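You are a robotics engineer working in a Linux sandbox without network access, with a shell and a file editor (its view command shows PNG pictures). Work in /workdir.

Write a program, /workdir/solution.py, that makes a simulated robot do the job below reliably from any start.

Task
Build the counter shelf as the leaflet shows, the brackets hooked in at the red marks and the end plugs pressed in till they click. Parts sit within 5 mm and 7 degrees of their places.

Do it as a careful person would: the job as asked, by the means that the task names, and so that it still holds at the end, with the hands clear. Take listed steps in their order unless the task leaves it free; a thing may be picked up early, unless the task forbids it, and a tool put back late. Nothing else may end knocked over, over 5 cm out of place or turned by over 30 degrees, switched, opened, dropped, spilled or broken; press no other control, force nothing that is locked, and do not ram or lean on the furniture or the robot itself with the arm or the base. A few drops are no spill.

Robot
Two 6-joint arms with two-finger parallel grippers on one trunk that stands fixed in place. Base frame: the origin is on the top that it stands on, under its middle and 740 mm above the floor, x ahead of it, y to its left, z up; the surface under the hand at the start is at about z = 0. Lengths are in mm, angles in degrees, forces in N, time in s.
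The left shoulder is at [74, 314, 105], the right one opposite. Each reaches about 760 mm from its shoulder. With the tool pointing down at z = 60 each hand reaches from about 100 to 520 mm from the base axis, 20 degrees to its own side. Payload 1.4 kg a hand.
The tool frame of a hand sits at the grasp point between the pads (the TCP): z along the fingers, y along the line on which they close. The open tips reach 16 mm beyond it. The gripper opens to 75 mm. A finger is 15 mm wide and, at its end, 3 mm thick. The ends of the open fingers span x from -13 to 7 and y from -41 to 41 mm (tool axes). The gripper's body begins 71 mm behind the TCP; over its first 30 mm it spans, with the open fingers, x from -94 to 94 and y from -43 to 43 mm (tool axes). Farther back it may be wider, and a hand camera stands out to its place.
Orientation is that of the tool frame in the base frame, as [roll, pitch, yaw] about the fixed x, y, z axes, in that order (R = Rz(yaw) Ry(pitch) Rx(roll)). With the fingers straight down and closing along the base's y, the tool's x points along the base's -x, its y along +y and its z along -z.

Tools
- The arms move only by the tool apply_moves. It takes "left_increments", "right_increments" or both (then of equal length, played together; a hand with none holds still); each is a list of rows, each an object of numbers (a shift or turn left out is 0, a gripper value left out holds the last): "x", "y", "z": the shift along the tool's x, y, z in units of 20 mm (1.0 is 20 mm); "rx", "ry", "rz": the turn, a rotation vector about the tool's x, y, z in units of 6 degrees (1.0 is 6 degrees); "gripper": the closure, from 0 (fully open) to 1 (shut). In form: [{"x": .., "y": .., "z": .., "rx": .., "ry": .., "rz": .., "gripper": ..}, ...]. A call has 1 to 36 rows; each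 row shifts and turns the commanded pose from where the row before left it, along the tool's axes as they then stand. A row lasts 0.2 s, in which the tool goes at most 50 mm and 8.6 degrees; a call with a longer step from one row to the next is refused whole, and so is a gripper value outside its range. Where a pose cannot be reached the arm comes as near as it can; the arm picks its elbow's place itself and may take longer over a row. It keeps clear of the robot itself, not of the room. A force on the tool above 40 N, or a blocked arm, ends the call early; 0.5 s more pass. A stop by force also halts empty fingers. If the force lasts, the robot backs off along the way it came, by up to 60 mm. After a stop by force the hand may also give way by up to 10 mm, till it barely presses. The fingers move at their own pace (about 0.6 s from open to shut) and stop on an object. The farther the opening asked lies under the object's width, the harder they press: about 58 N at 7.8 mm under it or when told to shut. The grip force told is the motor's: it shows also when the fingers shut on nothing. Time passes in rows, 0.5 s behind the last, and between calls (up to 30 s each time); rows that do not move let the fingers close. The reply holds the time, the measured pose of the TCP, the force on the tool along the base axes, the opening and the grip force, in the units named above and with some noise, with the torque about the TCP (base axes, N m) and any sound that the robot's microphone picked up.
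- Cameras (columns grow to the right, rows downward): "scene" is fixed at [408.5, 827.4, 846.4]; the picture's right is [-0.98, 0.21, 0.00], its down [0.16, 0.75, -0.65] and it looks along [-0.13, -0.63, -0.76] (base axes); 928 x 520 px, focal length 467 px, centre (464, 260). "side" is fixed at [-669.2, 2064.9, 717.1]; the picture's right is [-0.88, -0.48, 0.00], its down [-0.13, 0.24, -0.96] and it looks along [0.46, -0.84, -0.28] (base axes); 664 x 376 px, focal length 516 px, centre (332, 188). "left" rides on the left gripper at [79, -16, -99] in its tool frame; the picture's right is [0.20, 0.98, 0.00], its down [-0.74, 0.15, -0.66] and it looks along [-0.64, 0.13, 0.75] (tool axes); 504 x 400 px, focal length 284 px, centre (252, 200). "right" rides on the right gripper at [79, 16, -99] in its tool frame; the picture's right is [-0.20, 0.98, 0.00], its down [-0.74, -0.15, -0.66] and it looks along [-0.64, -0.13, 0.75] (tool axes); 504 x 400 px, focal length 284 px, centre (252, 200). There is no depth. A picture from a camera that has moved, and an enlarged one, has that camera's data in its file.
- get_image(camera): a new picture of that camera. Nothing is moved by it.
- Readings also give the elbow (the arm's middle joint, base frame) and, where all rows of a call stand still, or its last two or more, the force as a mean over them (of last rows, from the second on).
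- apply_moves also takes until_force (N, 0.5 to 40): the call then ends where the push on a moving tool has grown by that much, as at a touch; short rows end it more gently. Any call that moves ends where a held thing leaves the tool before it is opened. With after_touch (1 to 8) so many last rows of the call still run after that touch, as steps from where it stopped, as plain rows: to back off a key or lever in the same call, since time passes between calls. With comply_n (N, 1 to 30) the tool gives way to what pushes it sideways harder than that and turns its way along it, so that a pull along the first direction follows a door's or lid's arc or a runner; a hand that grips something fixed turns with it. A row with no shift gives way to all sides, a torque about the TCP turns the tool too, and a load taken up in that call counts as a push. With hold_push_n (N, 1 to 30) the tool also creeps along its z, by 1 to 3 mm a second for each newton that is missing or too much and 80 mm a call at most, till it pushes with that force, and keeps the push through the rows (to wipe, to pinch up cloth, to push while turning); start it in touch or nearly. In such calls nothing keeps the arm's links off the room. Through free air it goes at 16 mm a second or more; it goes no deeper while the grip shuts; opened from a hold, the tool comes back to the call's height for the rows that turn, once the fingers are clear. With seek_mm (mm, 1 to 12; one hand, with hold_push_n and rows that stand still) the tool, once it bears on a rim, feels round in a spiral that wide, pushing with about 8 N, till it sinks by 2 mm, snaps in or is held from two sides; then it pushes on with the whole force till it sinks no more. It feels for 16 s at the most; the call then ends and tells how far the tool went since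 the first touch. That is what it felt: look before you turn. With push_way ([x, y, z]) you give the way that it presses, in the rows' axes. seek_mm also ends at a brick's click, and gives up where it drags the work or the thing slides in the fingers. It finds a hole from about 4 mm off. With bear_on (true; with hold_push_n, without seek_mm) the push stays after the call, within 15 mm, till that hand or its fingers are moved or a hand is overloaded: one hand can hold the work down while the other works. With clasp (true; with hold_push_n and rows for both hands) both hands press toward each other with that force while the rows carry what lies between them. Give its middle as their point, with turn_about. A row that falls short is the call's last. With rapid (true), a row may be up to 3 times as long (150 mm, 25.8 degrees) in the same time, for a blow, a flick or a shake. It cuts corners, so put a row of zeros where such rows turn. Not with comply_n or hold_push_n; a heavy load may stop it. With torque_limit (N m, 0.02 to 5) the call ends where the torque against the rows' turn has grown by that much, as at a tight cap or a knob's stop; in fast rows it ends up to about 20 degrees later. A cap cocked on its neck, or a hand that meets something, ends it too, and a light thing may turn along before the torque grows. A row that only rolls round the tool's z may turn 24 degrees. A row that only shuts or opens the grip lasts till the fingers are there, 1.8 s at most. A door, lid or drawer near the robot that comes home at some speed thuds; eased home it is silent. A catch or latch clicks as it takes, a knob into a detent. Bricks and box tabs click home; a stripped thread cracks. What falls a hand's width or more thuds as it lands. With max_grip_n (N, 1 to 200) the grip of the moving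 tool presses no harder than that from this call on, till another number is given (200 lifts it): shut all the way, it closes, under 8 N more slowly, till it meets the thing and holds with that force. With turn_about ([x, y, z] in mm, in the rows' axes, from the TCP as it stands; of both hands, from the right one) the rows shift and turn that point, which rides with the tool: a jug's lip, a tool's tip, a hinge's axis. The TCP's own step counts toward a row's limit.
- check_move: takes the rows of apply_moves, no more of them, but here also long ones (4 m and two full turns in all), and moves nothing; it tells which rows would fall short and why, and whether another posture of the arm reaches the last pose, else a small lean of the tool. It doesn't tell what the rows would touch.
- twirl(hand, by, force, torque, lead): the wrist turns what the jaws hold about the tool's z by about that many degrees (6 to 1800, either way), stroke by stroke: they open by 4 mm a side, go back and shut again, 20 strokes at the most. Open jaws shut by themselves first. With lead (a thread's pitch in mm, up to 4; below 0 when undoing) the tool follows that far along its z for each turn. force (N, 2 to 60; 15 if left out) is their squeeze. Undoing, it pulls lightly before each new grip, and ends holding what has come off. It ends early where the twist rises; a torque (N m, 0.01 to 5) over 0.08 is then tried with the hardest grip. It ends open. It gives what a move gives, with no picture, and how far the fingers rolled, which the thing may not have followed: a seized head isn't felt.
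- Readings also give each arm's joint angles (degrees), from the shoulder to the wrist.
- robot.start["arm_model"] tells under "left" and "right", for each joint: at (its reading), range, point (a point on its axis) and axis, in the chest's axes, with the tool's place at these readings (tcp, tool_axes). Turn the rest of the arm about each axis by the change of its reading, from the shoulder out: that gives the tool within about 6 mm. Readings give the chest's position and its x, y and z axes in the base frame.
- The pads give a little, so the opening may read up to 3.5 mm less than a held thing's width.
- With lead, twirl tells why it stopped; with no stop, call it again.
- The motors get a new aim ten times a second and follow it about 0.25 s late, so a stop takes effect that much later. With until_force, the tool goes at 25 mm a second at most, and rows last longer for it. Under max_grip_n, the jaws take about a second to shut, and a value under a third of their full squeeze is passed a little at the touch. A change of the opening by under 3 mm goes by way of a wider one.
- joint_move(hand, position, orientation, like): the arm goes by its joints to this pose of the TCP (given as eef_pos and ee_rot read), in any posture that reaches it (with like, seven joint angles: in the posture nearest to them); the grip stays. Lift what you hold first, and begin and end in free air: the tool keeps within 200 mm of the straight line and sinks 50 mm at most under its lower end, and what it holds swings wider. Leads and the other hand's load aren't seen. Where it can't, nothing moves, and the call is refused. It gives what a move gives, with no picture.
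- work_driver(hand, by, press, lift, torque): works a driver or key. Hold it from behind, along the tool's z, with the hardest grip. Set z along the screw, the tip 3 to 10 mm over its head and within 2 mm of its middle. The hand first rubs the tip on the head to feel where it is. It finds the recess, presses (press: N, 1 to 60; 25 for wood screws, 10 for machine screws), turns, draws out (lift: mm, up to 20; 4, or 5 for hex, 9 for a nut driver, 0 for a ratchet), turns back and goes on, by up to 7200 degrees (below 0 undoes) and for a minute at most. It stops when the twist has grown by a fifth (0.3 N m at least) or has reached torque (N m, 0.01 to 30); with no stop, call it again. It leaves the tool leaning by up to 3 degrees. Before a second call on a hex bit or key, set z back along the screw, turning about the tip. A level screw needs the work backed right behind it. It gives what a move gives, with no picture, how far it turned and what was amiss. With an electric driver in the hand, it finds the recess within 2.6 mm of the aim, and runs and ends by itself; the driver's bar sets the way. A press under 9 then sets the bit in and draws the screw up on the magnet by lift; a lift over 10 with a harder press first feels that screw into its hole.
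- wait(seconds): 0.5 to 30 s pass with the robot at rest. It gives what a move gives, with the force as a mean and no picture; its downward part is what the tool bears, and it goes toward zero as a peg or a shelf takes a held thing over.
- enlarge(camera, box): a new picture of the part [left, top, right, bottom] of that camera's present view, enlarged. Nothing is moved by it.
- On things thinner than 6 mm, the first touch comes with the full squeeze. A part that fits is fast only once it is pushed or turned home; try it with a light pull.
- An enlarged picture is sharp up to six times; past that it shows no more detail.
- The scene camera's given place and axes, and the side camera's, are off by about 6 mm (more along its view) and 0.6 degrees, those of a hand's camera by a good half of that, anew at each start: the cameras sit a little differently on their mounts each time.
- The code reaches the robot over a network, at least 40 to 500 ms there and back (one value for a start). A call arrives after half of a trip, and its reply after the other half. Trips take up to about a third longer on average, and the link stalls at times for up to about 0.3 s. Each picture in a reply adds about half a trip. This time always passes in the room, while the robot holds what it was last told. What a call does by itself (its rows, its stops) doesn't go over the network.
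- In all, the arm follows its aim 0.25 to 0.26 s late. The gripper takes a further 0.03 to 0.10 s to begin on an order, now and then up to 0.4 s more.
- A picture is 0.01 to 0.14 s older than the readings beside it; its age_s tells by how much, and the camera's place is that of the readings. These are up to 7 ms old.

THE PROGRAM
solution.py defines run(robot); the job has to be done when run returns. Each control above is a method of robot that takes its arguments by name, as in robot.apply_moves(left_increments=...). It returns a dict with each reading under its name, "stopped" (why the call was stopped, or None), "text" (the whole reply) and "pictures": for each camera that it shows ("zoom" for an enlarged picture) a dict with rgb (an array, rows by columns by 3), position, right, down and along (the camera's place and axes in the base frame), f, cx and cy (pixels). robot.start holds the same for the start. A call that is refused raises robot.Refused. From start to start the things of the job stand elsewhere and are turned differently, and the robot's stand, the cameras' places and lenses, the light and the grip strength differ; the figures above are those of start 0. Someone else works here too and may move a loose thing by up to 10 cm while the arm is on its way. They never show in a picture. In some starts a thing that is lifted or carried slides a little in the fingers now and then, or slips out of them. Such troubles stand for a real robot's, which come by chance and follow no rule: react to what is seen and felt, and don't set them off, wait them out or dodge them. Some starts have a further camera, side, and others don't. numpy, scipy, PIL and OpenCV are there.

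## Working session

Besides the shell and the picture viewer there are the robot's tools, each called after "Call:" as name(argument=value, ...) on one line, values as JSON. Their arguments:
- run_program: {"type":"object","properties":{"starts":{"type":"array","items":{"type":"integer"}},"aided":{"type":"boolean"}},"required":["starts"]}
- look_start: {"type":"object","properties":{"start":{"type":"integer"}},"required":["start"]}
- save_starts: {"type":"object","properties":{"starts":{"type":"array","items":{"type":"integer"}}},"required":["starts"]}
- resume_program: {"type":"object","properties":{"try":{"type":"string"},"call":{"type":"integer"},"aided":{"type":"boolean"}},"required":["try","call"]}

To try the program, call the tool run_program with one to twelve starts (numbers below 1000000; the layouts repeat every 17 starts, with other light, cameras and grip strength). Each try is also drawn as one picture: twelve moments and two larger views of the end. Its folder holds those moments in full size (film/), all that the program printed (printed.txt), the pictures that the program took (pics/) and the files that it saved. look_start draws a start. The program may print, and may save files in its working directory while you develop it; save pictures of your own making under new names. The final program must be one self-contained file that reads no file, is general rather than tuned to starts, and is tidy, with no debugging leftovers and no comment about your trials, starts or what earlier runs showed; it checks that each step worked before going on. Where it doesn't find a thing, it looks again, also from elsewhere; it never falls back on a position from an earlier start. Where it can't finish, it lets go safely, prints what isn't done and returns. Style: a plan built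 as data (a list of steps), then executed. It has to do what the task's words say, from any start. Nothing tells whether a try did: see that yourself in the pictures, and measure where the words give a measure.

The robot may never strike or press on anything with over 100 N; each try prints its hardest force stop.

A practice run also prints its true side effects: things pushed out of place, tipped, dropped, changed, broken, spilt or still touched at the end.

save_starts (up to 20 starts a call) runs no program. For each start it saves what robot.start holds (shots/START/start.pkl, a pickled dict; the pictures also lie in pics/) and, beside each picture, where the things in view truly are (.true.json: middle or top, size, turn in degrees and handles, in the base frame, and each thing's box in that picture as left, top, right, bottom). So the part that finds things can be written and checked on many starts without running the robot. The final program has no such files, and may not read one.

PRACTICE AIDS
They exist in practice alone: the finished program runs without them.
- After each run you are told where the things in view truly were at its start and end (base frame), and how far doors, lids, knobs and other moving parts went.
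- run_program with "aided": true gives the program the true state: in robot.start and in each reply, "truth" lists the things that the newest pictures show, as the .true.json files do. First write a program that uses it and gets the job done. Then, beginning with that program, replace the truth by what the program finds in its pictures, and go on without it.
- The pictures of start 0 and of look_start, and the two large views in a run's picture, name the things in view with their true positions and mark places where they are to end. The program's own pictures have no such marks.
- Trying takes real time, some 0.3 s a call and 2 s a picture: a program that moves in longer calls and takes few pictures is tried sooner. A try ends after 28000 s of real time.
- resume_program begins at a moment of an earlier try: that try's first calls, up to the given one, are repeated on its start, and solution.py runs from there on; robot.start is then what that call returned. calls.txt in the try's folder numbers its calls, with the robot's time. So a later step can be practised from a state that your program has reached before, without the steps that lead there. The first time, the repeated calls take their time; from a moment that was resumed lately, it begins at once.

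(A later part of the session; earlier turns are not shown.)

```bash
cd /workdir; cat src/a_math.py src/b_shapes.py src/c_parts.py
```

```text
import collections
import contextlib
import copy
import functools
import itertools
import re

import cv2
import numpy as np
from scipy.sparse import coo_matrix
from scipy.sparse.csgraph import dijkstra
from scipy.spatial import ConvexHull
from scipy.spatial.transform import Rotation


# ---------------------------------------------------------------------------
# Poses (4 x 4 matrices; mm and degrees)
# ---------------------------------------------------------------------------

def rot(vector):
    """The rotation matrix of a rotation vector."""
    return cv2.Rodrigues(np.radians(np.asarray(vector, float)))[0]


def rotvec(matrix):
    return np.degrees(Rotation.from_matrix(matrix[..., :3, :3]).as_rotvec())


def pose(position=(0, 0, 0), rotation=None):
    T = np.eye(4)
    T[:3, 3] = position
    if rotation is not None:
        T[:3, :3] = rotation
    return T


def shift(x=0.0, y=0.0, z=0.0):
    return pose((x, y, z))


def turn(x=0.0, y=0.0, z=0.0):
    """Turns about the fixed x, y and z axes, in that order."""
    return pose(rotation=rot((0, 0, z)) @ rot((0, y, 0)) @ rot((x, 0, 0)))


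def level(x, y, z, yaw):
    return shift(x, y, z) @ turn(z=yaw)


def inv(T):
    return pose(-T[:3, :3].T @ T[:3, 3], T[:3, :3].T)


def apply(T, points):
    return np.asarray(points, float) @ T[:3, :3].T + T[:3, 3]


def norm(v):
    return np.linalg.norm(v, axis=-1)


def unit(v):
    v = np.asarray(v, float)
    return v / (norm(v)[..., None] + 1e-12)


def frame(position, z, y):
    """The pose (or poses) with this z axis, and the y axis as near to y as can be."""
    z = unit(z)
    x = unit(np.cross(y, z))
    T = np.tile(np.eye(4), (*x.shape[:-1], 1, 1))
    T[..., :3, 0], T[..., :3, 1], T[..., :3, 2], T[..., :3, 3] = x, np.cross(z, x), z, position
    return T


def nudged(T, twist, pivot):
    """T turned by twist[3:] about the pivot and shifted by twist[:3]."""
    R = rot(twist[3:])
    return pose(pivot + twist[:3] - R @ pivot, R) @ T


def difference(A, B, point=(0, 0, 0)):
    """The shift of a point of A, and the turn, that bring A to B."""
    return np.r_[apply(B, point) - apply(A, point), rotvec(B[:3, :3] @ A[:3, :3].T)]


def blend(A, B, share):
    return nudged(A, share * difference(A, B), A[:3, 3])


def screws(T):
    """For shifts along and turns about a frame's axes: the shift at the base's origin, and the turn (6 x 6)."""
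    S = np.zeros((6, 6))
    S[:3, :3] = S[3:, 3:] = T[:3, :3]
    S[:3, 3:] = np.radians(np.cross(T[:3, 3], T[:3, :3].T)).T
    return S


def sway(points):
    """How points move with a screw (points x 3 x 6)."""
    turned = np.radians(np.cross(np.eye(3), points[:, None])).transpose(0, 2, 1)
    return np.concatenate([np.broadcast_to(np.eye(3), turned.shape), turned], 2)


def heading(T, axis=0):
    return np.degrees(np.arctan2(T[1, axis], T[0, axis]))


def wrap(angle):
    return (angle + 180) % 360 - 180


# ---------------------------------------------------------------------------
# Shapes: unions of convex pieces, with their edges and colours
# ---------------------------------------------------------------------------

GREY, WOOD, RED, GREEN = range(4)
PLANES = 10
SPACING = 1.5


def box(x, y, z):
    """A box from its three ranges; a single number is a half width."""
    return np.array(list(itertools.product(*[(-r, r) if np.isscalar(r) else r for r in (x, y, z)])), float)


def layers(*levels):
    """The convex piece through rectangles (x, y, height)."""
    return np.vstack([box(x, y, (z, z))[::2] for x, y, z in levels])


def prism(x, outline):
    """The convex piece with this outline in y and z, over a range of x."""
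    return np.array([(a, y, z) for a in x for y, z in outline], float)


def ring(x, y, z, radius, corners=8):
    a = (np.arange(corners) + 0.5) * 2 * np.pi / corners
    return np.column_stack([x + radius * np.cos(a), y + radius * np.sin(a), np.full(corners, z)])


def patch(x, y, z):
    """The outline of a rectangle; one of its three ranges is (v, v)."""
    corners = np.unique(box(x, y, z), axis=0)
    return corners[[0, 1, 3, 2]]


def bounding_planes(hull):
    """The faces of a convex piece, and further planes that touch it along its sharpest edges."""
    faces = hull.equations
    a, b = np.repeat(faces, 3, 0), faces[hull.neighbors.ravel()]
    blunt = (a + b) / norm((a + b)[:, :3])[:, None]
    planes = np.vstack([faces, blunt[np.argsort((a * b)[:, :3].sum(1))]])
    first = np.sort(np.unique(planes.round(4) + 0.0, axis=0, return_index=True)[1])
    return planes[first[:PLANES]]


class Shape:
    """pieces: (corners, colour, bevel); marks: (outline, normal, colour inside or None)."""

    def __init__(self, pieces, marks=(), creased=True):
        self.pieces, self.marks, self.creased = pieces, marks, creased
        self.corners = np.vstack([p[0] for p in pieces])
        self.centre = (self.corners.min(0) + self.corners.max(0)) / 2
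        self.radius = norm(self.corners - self.centre).max()
        hulls = [ConvexHull(p[0]) for p in pieces]
        self.planes = np.array([bounding_planes(hull) for hull in hulls])
        self.balls = np.array([[*p[0].mean(0), norm(p[0] - p[0].mean(0)).max()] for p in pieces])
        self._sample_edges(pieces, hulls, marks)
        self._sample_faces(pieces, hulls, marks)

    def depth(self, points):
        """How far the points lie outside; never more than the true distance."""
        return (points @ self.planes[:, :, :3].transpose(0, 2, 1) + self.planes[:, None, :, 3]).max(2).min(0)

    def _sample_edges(self, pieces, hulls, marks):
        edges = []
        for (corners, _, bevel), hull in zip(pieces, hulls):
            for face, others in enumerate(hull.neighbors):
                for corner, other in enumerate(others):
                    n1, n2 = hull.equations[[face, other], :3]
                    if face < other and n1 @ n2 < 0.999:
                        a, b = corners[np.delete(hull.simplices[face], corner)]
                        edges.append((a, b, n1, n2, bevel, False))
        for outline, normal, _ in marks:
            edges += [(a, b, unit(normal), unit(normal), 0, True) for a, b in zip(outline, np.roll(outline, 1, 0))]
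        rows = []
        for number, (a, b, n1, n2, bevel, marked) in enumerate(edges):
            length = norm(b - a)
            count = max(1, int((length - 2 * bevel) / SPACING))
            at = (bevel + (np.arange(count) + 0.5) / count * (length - 2 * bevel)) / length
            same = [*unit(b - a), *n1, *n2, bevel, marked, number, length]
            rows.append(np.column_stack([a + at[:, None] * (b - a), np.tile(same, (count, 1))]))
        rows = np.vstack(rows)
        point, way, n1 = rows[:, :3], rows[:, 3:6], rows[:, 6:9]
        inside = sum(self.depth(point + 0.12 * (np.cos(a) * n1 + np.sin(a) * np.cross(way, n1))) < 0
                     for a in (np.arange(24) + 0.5) * np.pi / 12)
        rows = rows[(rows[:, 13] > 0) | ((inside != 12) & (inside < 23))]
        self.point, self.way, self.n1, self.n2 = (rows[:, k:k + 3] for k in (0, 3, 6, 9))
        self.bevel, self.edge, self.length = rows[:, 12], rows[:, 14].astype(int), rows[:, 15]

    def _sample_faces(self, pieces, hulls, marks):
        random = np.random.default_rng(0)
        rows = []
        for (corners, colour, _), hull in zip(pieces, hulls):
            a, b, c = corners[hull.simplices].transpose(1, 0, 2)
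            area = norm(np.cross(b - a, c - a))
            count = int(np.clip(hull.area / 12, 20, 500))
            face = random.choice(len(area), count, p=area / area.sum())
            mix = random.dirichlet((1.5, 1.5, 1.5), count)
            point = np.einsum("ij,ijk->ik", mix, corners[hull.simplices[face]])
            rows.append(np.column_stack([point, hull.equations[face, :3], np.full(count, colour)]))
        rows = np.vstack(rows)
        rows = rows[self.depth(rows[:, :3] + 0.3 * rows[:, 3:6]) > 0]
        for outline, _, colour in marks:
            if colour is not None:
                rows[((rows[:, :3] > outline.min(0) - 0.3) & (rows[:, :3] < outline.max(0) + 0.3)).all(1), 6] = colour
        rows = rows[random.permutation(len(rows))]
        self.skin, self.skin_normal, self.skin_colour = rows[:, :3], rows[:, 3:6], rows[:, 6].astype(int)


# ---------------------------------------------------------------------------
# The kit. In the finished shelf x runs along it, y to its back and z up
# ---------------------------------------------------------------------------

SOCKET_X, SOCKET_Y, PLINTH_TOP = 120.0, 55.0, 17.5
PEG_X, HOLE_Y, BOARD = 85.0, -38.0, 9.2


def plinth_shape():
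    pieces, marks = [(box(170, 85, (0, PLINTH_TOP)), WOOD, 1)], []
    for x in (-SOCKET_X, SOCKET_X):
        socket = layers((18.5, 15.35, PLINTH_TOP), (18.5, 15.35, 66.1), (17.4, 14.25, 68.6))
        pieces.append((socket + (x, SOCKET_Y, 0), GREY, 0))
        marks.append((patch(14.4, 11.4, (68.6, 68.6)) + (x, SOCKET_Y, 0), (0, 0, 1), None))
    return Shape(pieces, marks)


def upright_shape():
    """Its origin is the middle of its foot."""
    marks = [(patch(10.6, 7.6, (280, 280)), (0, 0, 1), None)]
    for s in (-1, 1):
        marks += [(patch((3.3 * s, 7.7 * s), (-10, -10), (z, z + 18)), (0, -1, 0), None) for z in range(62, 223, 32)]
        for z in (62, 190):
            marks += [(patch((8.1 * s, 13.1 * s), (-10, -10), (z, z + 50)), (0, -1, 0), RED),
                      (patch((13.1 * s, 13.1 * s), (-10, 4), (z, z + 50)), (s, 0, 0), RED)]
    return Shape([(layers((11.5, 8.5, 0), (13.1, 10, 3), (13.1, 10, 280)), GREY, 0)], marks)


def bracket_shape():
    """Its origin is the top of its heel."""
    pieces = [(prism((-6.8, 6.8), [(0, 0), (0, -48), (-12, -48), (-106, -14), (-106, 0)]), GREY, 0),
              (box(6.8, (-106, -100), (0, 6)), GREY, 0)]
    hook = [(3.7, -2), (8, -2), (9.5, -3.5), (9.5, -12.4), (8, -13.9), (5.2, -13.9), (3.7, -12.4)]
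    for z, x in itertools.product((0, -32), ((4.2, 6.8), (-6.8, -4.2))):
        pieces += [(box(x, (0, 3.7), (z - 8, z - 2)), GREY, 0), (prism(x, hook) + (0, 0, z), GREY, 0)]
    return Shape(pieces)


def board_shape():
    """Its origin is the middle of its underside."""
    pieces, marks = [(box(160, 48, (0, BOARD)), WOOD, 0.5)], []
    for s in (-1, 1):
        pieces.append((layers((4, (-28, 30), 0), (2, (-26, 28), -6)) + (106 * s, 0, 0), WOOD, 0))
        marks += [(ring(PEG_X * s, HOLE_Y, z, 4.2), (0, 0, z - 5), None) for z in (0, BOARD)]
    return Shape(pieces, marks)


def rail_shape():
    """Its origin is the middle of its underside."""
    pieces = [(box(120, 6, (0, 20)), GREEN, 1)]
    for x in (-PEG_X, PEG_X):
        pieces += [(np.vstack([ring(x, 0, 0, 3.2, 6), ring(x, 0, -4.5, 3.2, 6)]), GREEN, 0),
                   (np.vstack([ring(x, 0, -4.5, 3.2, 6), ring(x, 0, -8, 1.5, 6)]), GREEN, 0)]
    return Shape(pieces)


def plug_shape():
    """Its origin is the middle of its head's underside."""
    return Shape([(box(12.9, 9.9, (0, 14)), GREY, 1.5), (layers((9.5, 6.5, 0), (9.5, 6.5, -8), (8.3, 5.3, -10)), GREY, 0)])


def tray_shape(side):
    """Its y runs away from the robot; side is 1 for the left tray and -1 for the right one."""
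    boxes = [box(110, 170, (0, 8))]
    for s in (-1, 1):
        boxes += [box((107 * s, 110 * s), 170, (8, 15)), box(107, (167 * s, 170 * s), (8, 15)),
                  box((25 + 3.6 * s, 25 + 7.4 * s), (-80, 120), (8, 18)), box((-95, -61), (95 * s, 105 * s), (8, 18)),
                  box((78 + 5.5 * s, 78 + 9.3 * s), 60, (8, 30))]
        boxes += [box((-25 + 7.2 * s, -25 + 11 * s), (y - 53, y - 23), (8, 28)) for y in (0, 155)]
    boxes += [box((-34, -16), (y - 136, y - 124), (8, 41)) for y in (0, 155)]
    return Shape([(corners * (-side, 1, 1), GREY, 0.7) for corners in boxes])


def leaflet_shape():
    return Shape([(prism((-210, 210), [(-96.5, 0), (96.5, 0), (39, 265), (37, 265)]), GREY, 0)])


SHAPES = {"plinth": plinth_shape(), "upright": upright_shape(), "bracket": bracket_shape(), "board": board_shape(),
          "rail": rail_shape(), "plug": plug_shape(), "left tray": tray_shape(1), "right tray": tray_shape(-1),
          "leaflet": leaflet_shape()}


FIXTURES = ("plinth", "left tray", "right tray", "leaflet")


def grid(*ranges):
    return np.array(list(itertools.product(*map(np.atleast_1d, ranges))), float)


# weight: N; grips: (axis to close along, width, points for the pads); flats: (axis to close along, width, middle) for
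# pinching it where it lies flat; turns: about z, those that leave it the same; keys: the points that must line up, to
# within slack; way: its offsets from its place, from free air on, each with the push (N) at its end and how near to it
# the keys must come
Part = collections.namedtuple("Part", "weight grips flats turns keys slack way", defaults=[(), (0,), None, None, None])
PARTS = {
    "plinth": Part(7, [(axis, width, grid((-SOCKET_X, SOCKET_X), SOCKET_Y, 52)) for axis, width in ((0, 37), (1, 30.7))]),
    "upright": Part(2.2, [(0, 26.2, grid(0, 0, range(80, 221, 20))), (1, 20, grid(0, 0, range(80, 221, 35)))], (), (0,),
                    grid((-13, 13), 0, (0, 30)), (1.5, 1.5, 7),
                    [((0, 0, 62), 0, 0), ((0, 0, 38), (0, 0, -0.5), 8), ((0, 0, 0), (0, 0, -4), 3.5)]),
    "bracket": Part(0.7, [(0, 13.6, grid(0, range(-96, -5, 10), (-6, -13))), (2, 48, grid((-7, 0, 7), (-7, -4), -24))],
                    [(2, 55 + 0.362 * y, (0, y, -27.5 - 0.181 * y)) for y in (-35, -52, -69, -86)], (0,),
                    grid(0, 9, (-8, -40)), (0.7, 3, 1.8),
                    [((0, -15, 9), 0, 0), ((0, 0, 9), (0, 1, 0), 4), ((0, 0, 0), (0, 0.5, -4), 3)]),
    "board": Part(1.8, [(2, BOARD, np.vstack([grid(range(-75, 76, 25), (-34, -24, 24, 34), 4.6), grid((-145, 145), (-34, -15, 10), 4.6)]))], (), (0,),
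                  grid((-120, 120), (-48, 48), 0), (2.5, 3, 5),
                  [((0, -7, 17), 0, 0), ((0, 0, 15), (0, 0.7, 0), 7), ((0, 0, 0), (0, 0.3, -2.5), 3.5)]),
    "rail": Part(0.5, [(1, 12, grid(range(-60, 61, 20), 0, (12, 15))), (2, 20, grid(range(-50, 51, 25), (-7, 0, 7), 10))],
                 [(2, 20, (x, 0, 10)) for x in (-55, 0, 55)], (0, 180),
                 grid((-PEG_X, PEG_X), 0, -8), (1.3, 1.3, 3.5),
                 [((0, 0, 14), 0, 0), ((0, 0, 0), (0, 0, -3), 2.5)]),
    "plug": Part(0.1, [(0, 25.8, grid(0, (-3, 0, 3), (9, 12, 15))), (1, 19.8, grid((-4, 0, 4), 0, (9, 12, 15))),
                       (0, 19, grid(0, 0, -13)), (1, 13, grid(0, 0, -13))], (), (0, 180),
                 grid((-8, 8), 0, -10), (1.1, 1.1, 3),
                 [((0, 0, 15), 0, 0), ((0, 0, 2), (0, 0, -2), 4)]),
}
```

```bash
cd /workdir; cat src/d_vision.py
```

```text
# ---------------------------------------------------------------------------
# Seeing: the edges of the shapes are fitted to the edges in the pictures
# ---------------------------------------------------------------------------

BINS = 12
RANDOM = np.random.default_rng(1)


class Body:
    """A frame, with or without a shape, placed in its parent's frame."""

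    def __init__(self, name, shape=None, local=None, parent=None):
        self.name, self.shape, self.parent = name, shape, parent
        self.local = np.eye(4) if local is None else local.copy()
        self.centre = shape.centre if shape else np.zeros(3)

    @property
    def pose(self):
        return self.local if self.parent is None else self.parent.pose @ self.local

    @pose.setter
    def pose(self, T):
        self.local = T.copy() if self.parent is None else inv(self.parent.pose) @ T

    @property
    def middle(self):
        return apply(self.pose, self.centre)

    @property
    def setting(self):
        return self.local

    def displace(self, setting, twist):
        self.local = setting @ nudged(np.eye(4), twist, self.centre)

    def screws(self):
        return screws(self.pose @ shift(*self.centre))

    def chain(self):
        return [self] + (self.parent.chain() if self.parent else [])


def camera_pose(picture):
    return frame(picture["position"], picture["along"], picture["down"])


def solids(bodies):
    """The planes of all pieces of these bodies, in the base frame."""
    return np.vstack([np.zeros((0, PLANES, 4))] + [body.shape.planes @ inv(body.pose) for body in bodies])


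def screens(bodies):
    """The same, with a bounding ball for each piece."""
    balls = [np.column_stack([apply(b.pose, b.shape.balls[:, :3]), b.shape.balls[:, 3]]) for b in bodies]
    return solids(bodies), np.vstack([np.zeros((0, 4))] + balls)


def first_hit(eye, points, blockers):
    """For each point, how far from the eye the first screen lies on the way to it."""
    planes, balls = blockers
    rays, length = unit(points - eye), norm(points - eye)
    along = (balls[:, :3] - eye) @ rays.T
    near = (norm(balls[:, :3] - eye)[:, None] ** 2 - along ** 2 < balls[:, 3:] ** 2) & (along - balls[:, 3:] < length)
    piece, ray = np.nonzero(near)
    start = (planes[:, :, :3] @ eye + planes[:, :, 3] + 0.05)[piece]
    slope = np.einsum("ijk,ik->ij", planes[piece, :, :3], rays[ray]) + 1e-9
    enters = np.where(slope < 0, -start / slope, -np.inf).max(1, initial=-np.inf)
    leaves = np.where(slope > 0, -start / slope, np.inf).min(1, initial=np.inf)
    hits = (enters < leaves) & (enters > 0)
    np.minimum.at(length, ray[hits], enters[hits])
    return length


def hidden(eye, points, blockers, slack=0.6):
    return first_hit(eye, points, blockers) < norm(points - eye) - slack


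class Lens:
    """How a camera, which is a body, maps the room to a picture."""

    def __init__(self, picture, camera):
        self.camera, self.f = camera, float(picture["f"])
        self.centre = np.array([picture["cx"], picture["cy"]], float) - 0.5
        self.size = np.array(np.shape(picture["rgb"])[1::-1])

    def project(self, points):
        """The pixels and depths of points of the base frame."""
        p = apply(inv(self.camera.pose), points)
        depth = np.maximum(p[..., 2], 1.0)
        return self.centre + self.f * p[..., :2] / depth[..., None], depth

    def shows(self, pixels, border=3):
        return ((pixels > border) & (pixels < self.size - 1 - border)).all(-1)

    def sight(self, points, blockers):
        """How well the points show, from 0 to 1: best from near and from above."""
        eye, (pixels, depth) = self.camera.pose[:3, 3], self.project(points)
        shown = self.shows(pixels, 12) & ~hidden(eye, points, blockers)
        return shown * np.minimum(1, self.f / depth / 0.8) * unit(eye - points)[:, 2]

    def flow(self, points):
        """How the pixels of points move with a screw (points x 2 x 6)."""
        C = self.camera.pose
        p = apply(inv(C), points)
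        depth = np.maximum(p[:, 2], 1)[:, None, None]
        J = C[:3, :3].T @ sway(points)
        return self.f / depth * (J[:, :2] - p[:, :2, None] / depth * J[:, 2:])


class View(Lens):
    """One picture with its edges and colours."""

    def __init__(self, picture, camera):
        super().__init__(picture, camera)
        self.rgb = np.asarray(picture["rgb"], np.uint8)
        rgb = np.float32(self.rgb)
        mix = np.array([[0.33, 0.34, 0.33], [0.5, -0.5, 0], [0.25, 0.25, -0.5]], np.float32)
        smooth = cv2.GaussianBlur(rgb @ mix.T, (0, 0), 0.9)
        self.gx, self.gy = (np.int16(cv2.Sobel(smooth, cv2.CV_32F, k, 1 - k, scale=16)) for k in (1, 0))
        self.noise = max(32.0, float(np.percentile(norm(np.hypot(self.gx[::3, ::3], self.gy[::3, ::3])), 40)))
        self.colour = self._colours(cv2.GaussianBlur(rgb, (0, 0), 1.2))

    @staticmethod
    def _colours(rgb):
        """For each of the four colours, how well each pixel agrees with it (0 to 255)."""
        r, g, b = np.log(rgb + 8).transpose(2, 0, 1)
        red = np.clip((r - g - 0.4) / 0.2, 0, 1) * np.clip((0.45 - (g - b)) / 0.2, 0, 1)
        green = np.clip((g - r - 0.06) / 0.15, 0, 1) * np.clip((g - b - 0.15) / 0.2, 0, 1)
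        rest = (1 - red) * (1 - green)
        glare, dark = (rgb[..., 0] - 205) / 30, np.clip((np.percentile(g[::4, ::4], 90) - 0.6 - g) / 0.4, 0, 1)
        wood = rest * np.clip(np.maximum((r - b - 0.15) / 0.2, glare), 0, 1)
        grey = rest * np.clip((0.55 + 0.1 * dark - abs(r - b)) / 0.2, 0, 1)
        return np.uint8(255 * np.array([grey, wood, red, green]))

    def distance(self):
        """For each edge direction, each pixel's distance from an edge of that direction, in thirds of a pixel."""
        gx, gy = (cv2.GaussianBlur(np.float32(g), (0, 0), 0.8) for g in (self.gx, self.gy))
        xx, yy, xy = (gx * gx).sum(2), (gy * gy).sum(2), (gx * gy).sum(2)
        angle = 0.5 * np.arctan2(2 * xy, xx - yy)
        size = np.minimum(np.sqrt(xx + yy) * (100 / self.noise), 30000)
        edges = cv2.Canny((size * np.cos(angle)).astype(np.int16), (size * np.sin(angle)).astype(np.int16),
                          220, 400, L2gradient=True) > 0
        _, labels, stats, _ = cv2.connectedComponentsWithStats(edges.astype(np.uint8))
        edges &= stats[labels, cv2.CC_STAT_AREA] > 6
        rows, columns = np.nonzero(edges)
        turned = angle[rows, columns] * BINS / np.pi
        maps = np.empty((BINS, *edges.shape), np.uint8)
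        for k in range(BINS):
            blank = np.ones(edges.shape, np.uint8)
            own = abs((turned - k + BINS / 2) % BINS - BINS / 2) < 1
            blank[rows[own], columns[own]] = 0
            maps[k] = np.minimum(3 * cv2.distanceTransform(blank, cv2.DIST_L2, 3) + 0.5, 255)
        return maps

    def lookup(self, maps, layer, pixels):
        """The maps' values at the pixels, and which of these lie in the picture."""
        width, height = self.size
        u, v = (pixels[..., 0] + 0.5).astype(np.int32), (pixels[..., 1] + 0.5).astype(np.int32)
        within = (u >= 0) & (u < width) & (v >= 0) & (v < height)
        return maps.ravel().take((layer * height + v) * width + u, mode="clip"), within

    def agreement(self, edges, layer, weight, faces, colour, tint, reach):
        """For many placings: how near edge points lie to edges of their direction, and face points to their colour."""
        distance, within = self.lookup(self.distance, layer, edges)
        score = np.where(within, 1 / (1 + (distance / np.float32(1.8 * reach + 3)) ** 2), np.float32(0.4)) @ weight
        if len(colour):
            value, within = self.lookup(self.colour, colour, faces)
            score += 0.5 * np.where(within, value / np.float32(255), np.float32(0.6)) @ tint / tint.sum()
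        return score

    def edges_across(self, pixels, normals, reach):
        """The offsets and strengths of the edges that cross short lines along the normals."""
        steps = np.arange(-reach, reach + 1, dtype=np.float32)
        along = normals[:, ::-1] * (1, -1)
        gx = gy = 0
        for side in (-1.5, 0, 1.5):
            at = ((pixels + side * along)[:, None] + steps[:, None] * normals[:, None]).astype(np.float32)
            gx = gx + cv2.remap(self.gx, at, None, cv2.INTER_LINEAR) / 3
            gy = gy + cv2.remap(self.gy, at, None, cv2.INTER_LINEAR) / 3
        across = norm(gx * normals[:, None, :1] + gy * normals[:, None, 1:]) / self.noise
        askew = norm(gx * along[:, None, :1] + gy * along[:, None, 1:]) / self.noise
        before, at, after = across[:, :-2], across[:, 1:-1], across[:, 2:]
        peak = (at > before) & (at >= after) & (at > 2) & (askew[:, 1:-1] < 0.8 + 0.35 * at)
        halo = cv2.dilate(across.astype(np.float32), np.ones((1, 9), np.uint8))[:, 1:-1]
        strength = np.where(peak, np.clip((at - 1.5) / 4, 0, 1) * (at / (halo + 1e-6)) ** 1.5, 0)
        offset = steps[1:-1] + 0.5 * (before - after) / np.minimum(before - 2 * at + after, -1e-6)
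        best = np.argsort(-strength, 1)[:, :4]
        return np.take_along_axis(offset, best, 1).clip(-reach, reach), np.take_along_axis(strength, best, 1)


class Outline:
    """The edge points and face points of a body that a view should show."""

    def __init__(self, view, body, blockers, most=260, border=3):
        self.view, self.body = view, body
        shape, T, eye = body.shape, body.pose, view.camera.pose[:3, 3]
        own_eye = apply(inv(T), eye)
        sight = unit(own_eye - shape.point)
        front1, front2 = (sight * shape.n1).sum(1), (sight * shape.n2).sum(1)
        middle = unit(shape.n1 + shape.n2)
        rim = unit(np.cross(shape.way, sight))
        rim *= np.sign((rim * middle).sum(1))[:, None]
        crease = (front1 > 0) & (front2 > 0)
        point = shape.point + shape.bevel[:, None] * (np.where(crease[:, None], middle, rim) - shape.n1 - shape.n2)
        pixels, depth = view.project(apply(T, point))
        seen = view.shows(pixels, border) & (depth > 15) & (np.maximum(front1, front2) > 0.05)
        seen &= (abs((sight * shape.way).sum(1)) < 0.97) & (shape.length * view.f / depth > 5)
        seen &= ~crease | (np.minimum(front1, front2) > 0.05)
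        index = np.nonzero(seen & (~crease | shape.creased))[0]
        index = index[~hidden(eye, apply(T, shape.point[index]), blockers)]
        stride = max(1.0, len(index) / most)
        index = index[np.arange(0, len(index) - 0.5, stride).astype(int)]
        self.index, self.point, self.way, self.crease = index, point[index], shape.way[index], crease[index]
        self.blur = np.hypot(0.15, shape.bevel[index] * np.where(self.crease, 0.5, 0.1))
        scale = view.f / depth[index]
        self.weight = np.minimum(1, SPACING * stride / np.maximum(np.clip(shape.length[index], 6, 25), 8 / scale))
        self.weight *= np.where(self.crease & (shape.bevel[index] > 0), 0.5, 1)
        skin = apply(T, shape.skin)
        index = np.nonzero(((unit(own_eye - shape.skin) * shape.skin_normal).sum(1) > 0.25)
                           & view.shows(view.project(skin)[0], border))[0][:400]
        index = index[~hidden(eye, skin[index], blockers)][:most // 3]
        self.skin, self.colour = shape.skin[index], shape.skin_colour[index]
        self.found = self.strength = None
        self.near = float(np.clip(np.median(scale) / 2.5, 1, 2.5)) if len(scale) else 1.0

    def lines(self):
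        """The edge points in the base frame, their pixels, normals there, and spreads in pixels."""
        T = self.body.pose
        points = apply(T, self.point)
        pixels, depth = self.view.project(points)
        along = unit(self.view.project(apply(T, self.point + 0.1 * self.way))[0] - pixels)
        return points, pixels, along[:, ::-1] * (1, -1), np.hypot(0.45, self.blur * self.view.f / depth)

    def collect(self, reach):
        _, pixels, normals, _ = self.lines()
        offset, self.strength = self.view.edges_across(pixels, normals, int(reach * self.near))
        self.found = pixels[:, None] + offset[..., None] * normals[:, None]

    def match(self, slack):
        """Each point's offset to its likeliest edges, and how sure that is."""
        points, pixels, normals, spread = self.lines()
        offsets = ((self.found - pixels[:, None]) * normals[:, None]).sum(2)
        spread = np.hypot(spread, slack * self.near)
        odds = self.strength * np.exp(-0.5 * (offsets / (1.5 * spread[:, None])) ** 2)
        total = odds.sum(1)
        return points, normals, (odds * offsets).sum(1) / (total + 1e-9), total / (total + 0.12), spread

    def evidence(self, slack=None):
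        """The information on the body's screw against the camera, and the pull of the edges (None: as expected)."""
        if slack is None:
            (points, _, normals, spread), offset, sure = self.lines(), 0 * self.weight, np.where(self.crease, 0.4, 0.8)
        else:
            points, normals, offset, sure, spread = self.match(slack)
        A = np.einsum("ij,ijk->ik", normals, self.view.flow(points))
        weighted = A.T * (sure * self.weight / spread ** 2)
        return weighted @ A, weighted @ offset

    def colour_share(self):
        if not len(self.skin):
            return 1.0
        pixels = self.view.project(apply(self.body.pose, self.skin))[0]
        value, within = self.view.lookup(self.view.colour, self.colour, pixels)
        return float(value[within].mean()) / 255 if within.any() else 1.0


def support(outlines):
    """The share of the outlines that lies on edges, lessened where the colours are wrong."""
    outlines = [o for o in outlines if len(o.point)]
    if not outlines:
        return 0.0
    weights = [o.weight * np.where(o.crease, 0.6, 1) for o in outlines]
    return float(sum((w @ o.match(0)[3]) / 0.89 * min(1, 0.3 + o.colour_share()) for w, o in zip(weights, outlines))
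                 / sum(w.sum() for w in weights))


class Belief:
    """The joint uncertainty of all bodies. Each has six freedoms, in mm and degrees."""

    def __init__(self):
        self.bodies, self.cov = [], np.zeros((0, 0))

    def own(self, body):
        k = 6 * self.bodies.index(body)
        return slice(k, k + 6)

    def loosen(self, body, spread, axes=None, keep=1.0):
        """Adds doubt along a frame's axes (else the body's), after keeping a share of the old doubt."""
        if body not in self.bodies:
            self.bodies.append(body)
            self.cov = np.pad(self.cov, (0, 6))
        own = self.own(body)
        root = np.eye(6) if axes is None else np.linalg.solve(body.screws(), screws(axes))
        root = root * np.repeat(spread, 6 // len(spread))
        self.cov[own] *= keep
        self.cov[:, own] *= keep
        self.cov[own, own] += root @ root.T

    def forget(self, body):
        if body in self.bodies:
            self.cov = np.delete(np.delete(self.cov, self.own(body), 0), self.own(body), 1)
            self.bodies.remove(body)

    def screws(self, body, base):
        """How a body moves against a base body, or the room, with all the freedoms."""
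        S = np.zeros((6, len(self.cov)))
        own, other = set(body.chain()), set(base.chain() if base else [])
        for link in (own ^ other).intersection(self.bodies):
            S[:, self.own(link)] = link.screws() * (1 if link in own else -1)
        return S

    def attach(self, body, parent):
        A = np.eye(len(self.cov))
        A[self.own(body)] = np.linalg.solve(body.screws(), self.screws(body, parent))
        self.cov = A @ self.cov @ A.T
        T, body.parent = body.pose, parent
        body.pose = T

    def doubt(self, body, base=None, points=None):
        """The largest spread (mm) of a body's corners, or of some points, against a base body."""
        J = sway(apply(body.pose, body.shape.corners[::3] if points is None else points)) @ self.screws(body, base)
        return float(np.sqrt(((J @ self.cov) * J).sum((1, 2)).max()))

    def spreads(self, body, base, points):
        """The largest spread of a body's points against a base body, along each of the body's axes."""
        J = body.pose[:3, :3].T @ sway(apply(body.pose, points)) @ self.screws(body, base)
        return np.sqrt(((J @ self.cov) * J).sum(2).max(0))

    def snapshot(self):
        return [b.setting for b in self.bodies], self.cov.copy()

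    def restore(self, snapshot, state=None):
        settings, self.cov = snapshot[0], snapshot[1].copy()
        state = np.zeros(len(self.cov)) if state is None else state
        for body, setting, twist in zip(self.bodies, settings, state.reshape(-1, 6)):
            body.displace(setting, twist)

    def solve(self, start, state, outlines, slacks):
        """Moves the bodies till the outlines lie on their edges. Gives the state and how unlikely it was."""
        prior = start[1]
        for slack in slacks:
            info, pull = np.zeros_like(prior), np.zeros(len(prior))
            for outline in outlines:
                S = self.screws(outline.body, outline.view.camera)
                H, g = outline.evidence(slack)
                info, pull = info + S.T @ H @ S, pull + S.T @ g
            gain = np.linalg.inv(np.eye(len(prior)) + info @ prior)
            stress = gain @ (pull + info @ state)
            state, cov = prior @ stress, prior @ gain
            self.restore((start[0], (cov + cov.T) / 2), state)
        return state, float(stress @ state)

    def guesses(self, outlines, count, tries):
        """The best few distinct states from a search, coarse to fine, through what is still in doubt."""
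        view = outlines[0].view
        root = np.linalg.cholesky(self.cov + 1e-6 * np.eye(len(self.cov)))
        lines = [o.lines() for o in outlines]
        skins = [apply(o.body.pose, o.skin) for o in outlines]
        pixels = np.vstack([line[1] for line in lines] + [view.project(s)[0] for s in skins])
        S = [self.screws(o.body, view.camera) @ root for o in outlines]
        J = np.vstack([view.flow(p) @ s for p, s in zip([line[0] for line in lines] + skins, S * 2)])
        normals = np.vstack([line[2] for line in lines])
        layer = np.round(np.arctan2(normals[:, 1], normals[:, 0]) * BINS / np.pi).astype(int) % BINS
        weight = np.concatenate([o.weight * np.where(o.crease, 0.6, 1) for o in outlines])
        colour = np.concatenate([o.colour for o in outlines])
        n = len(layer)
        _, size, axes = np.linalg.svd(J.reshape(-1, len(root)) / np.sqrt(len(J)), full_matrices=False)
        size, axes = size[:7][size[:7] > 0.7], axes[:7][size[:7] > 0.7]
        if not len(size) or size[0] < 1.5:
            return [np.zeros(len(root))]
        moves = (J @ axes.T).reshape(-1, len(size)).T.astype(np.float32)
        weight = (weight / weight.sum()).astype(np.float32)
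        tint = np.where(colour >= RED, 3, 1).astype(np.float32)
        reach = 2.0
        while np.prod(np.maximum(1, 3.5 * size / reach)) > tries:
            reach *= 1.15
        tries = int(min(tries, 300 + 30 * np.prod(np.maximum(1, size))))
        trial = np.vstack([np.zeros(len(size)), 1.25 * RANDOM.standard_normal((tries, len(size)))])
        while True:
            score = -0.004 * (trial ** 2).sum(1)
            for k in range(0, len(trial), 1000):
                at = (trial[k:k + 1000].astype(np.float32) @ moves).reshape(-1, len(pixels), 2) + pixels.astype(np.float32)
                score[k:k + 1000] += view.agreement(at[:, :n], layer, weight, at[:, n:], colour, tint, reach)
            order = np.argsort(-score)[:600]
            last = reach <= 2
            kept = trial[order[:1]]
            for candidate in trial[order]:
                if len(kept) < (count if last else 24) and norm((kept - candidate) * size).min() > (6 if last else 0.8 * reach):
                    kept = np.vstack([kept, candidate])
            if last:
                return [root @ axes.T @ k for k in kept]
            noise = RANDOM.standard_normal((len(kept), tries // 64, len(size))) * np.minimum(0.5 * reach / size, 0.6)
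            trial = np.vstack([kept, (kept[:, None] + noise).reshape(-1, len(size))])
            reach *= 0.68

    def fit(self, view, bodies, scene, least=0.4, evidence=1.5, tries=4000, count=3):
        """Fits the bodies to a view. Gives the outlines of those that it bears out; the others play no part."""
        def outlines(some, most, border=3):
            blockers = screens(scene)
            return [o for o in (Outline(view, b, blockers, most, border) for b in some) if len(o.point) > 3]

        start, best = self.snapshot(), (-np.inf,)
        rough = outlines(bodies, max(40, 180 // max(1, len(bodies))), -25)
        for state in self.guesses(rough, count, tries) if rough else []:
            self.restore(start, state)
            for reach, slacks in ((9, (3, 3, 2)), (5, (1.5, 1, 0.5, 0))):
                fine = outlines([o.body for o in rough], 260)
                for outline in fine:
                    outline.collect(reach)
                state, strain = self.solve(start, state, fine, slacks)
            if sum(o.weight.sum() for o in fine) > evidence:
                best = max(best, (support(fine) - 0.003 * strain, state, fine), key=lambda b: b[0])
        if best[0] < 0.6 * least:
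            self.restore(start)
            return []
        self.restore(start, best[1])
        good = [o for o in best[2] if support([o]) > least]
        self.solve(start, best[1], good, (0,))
        return good
```

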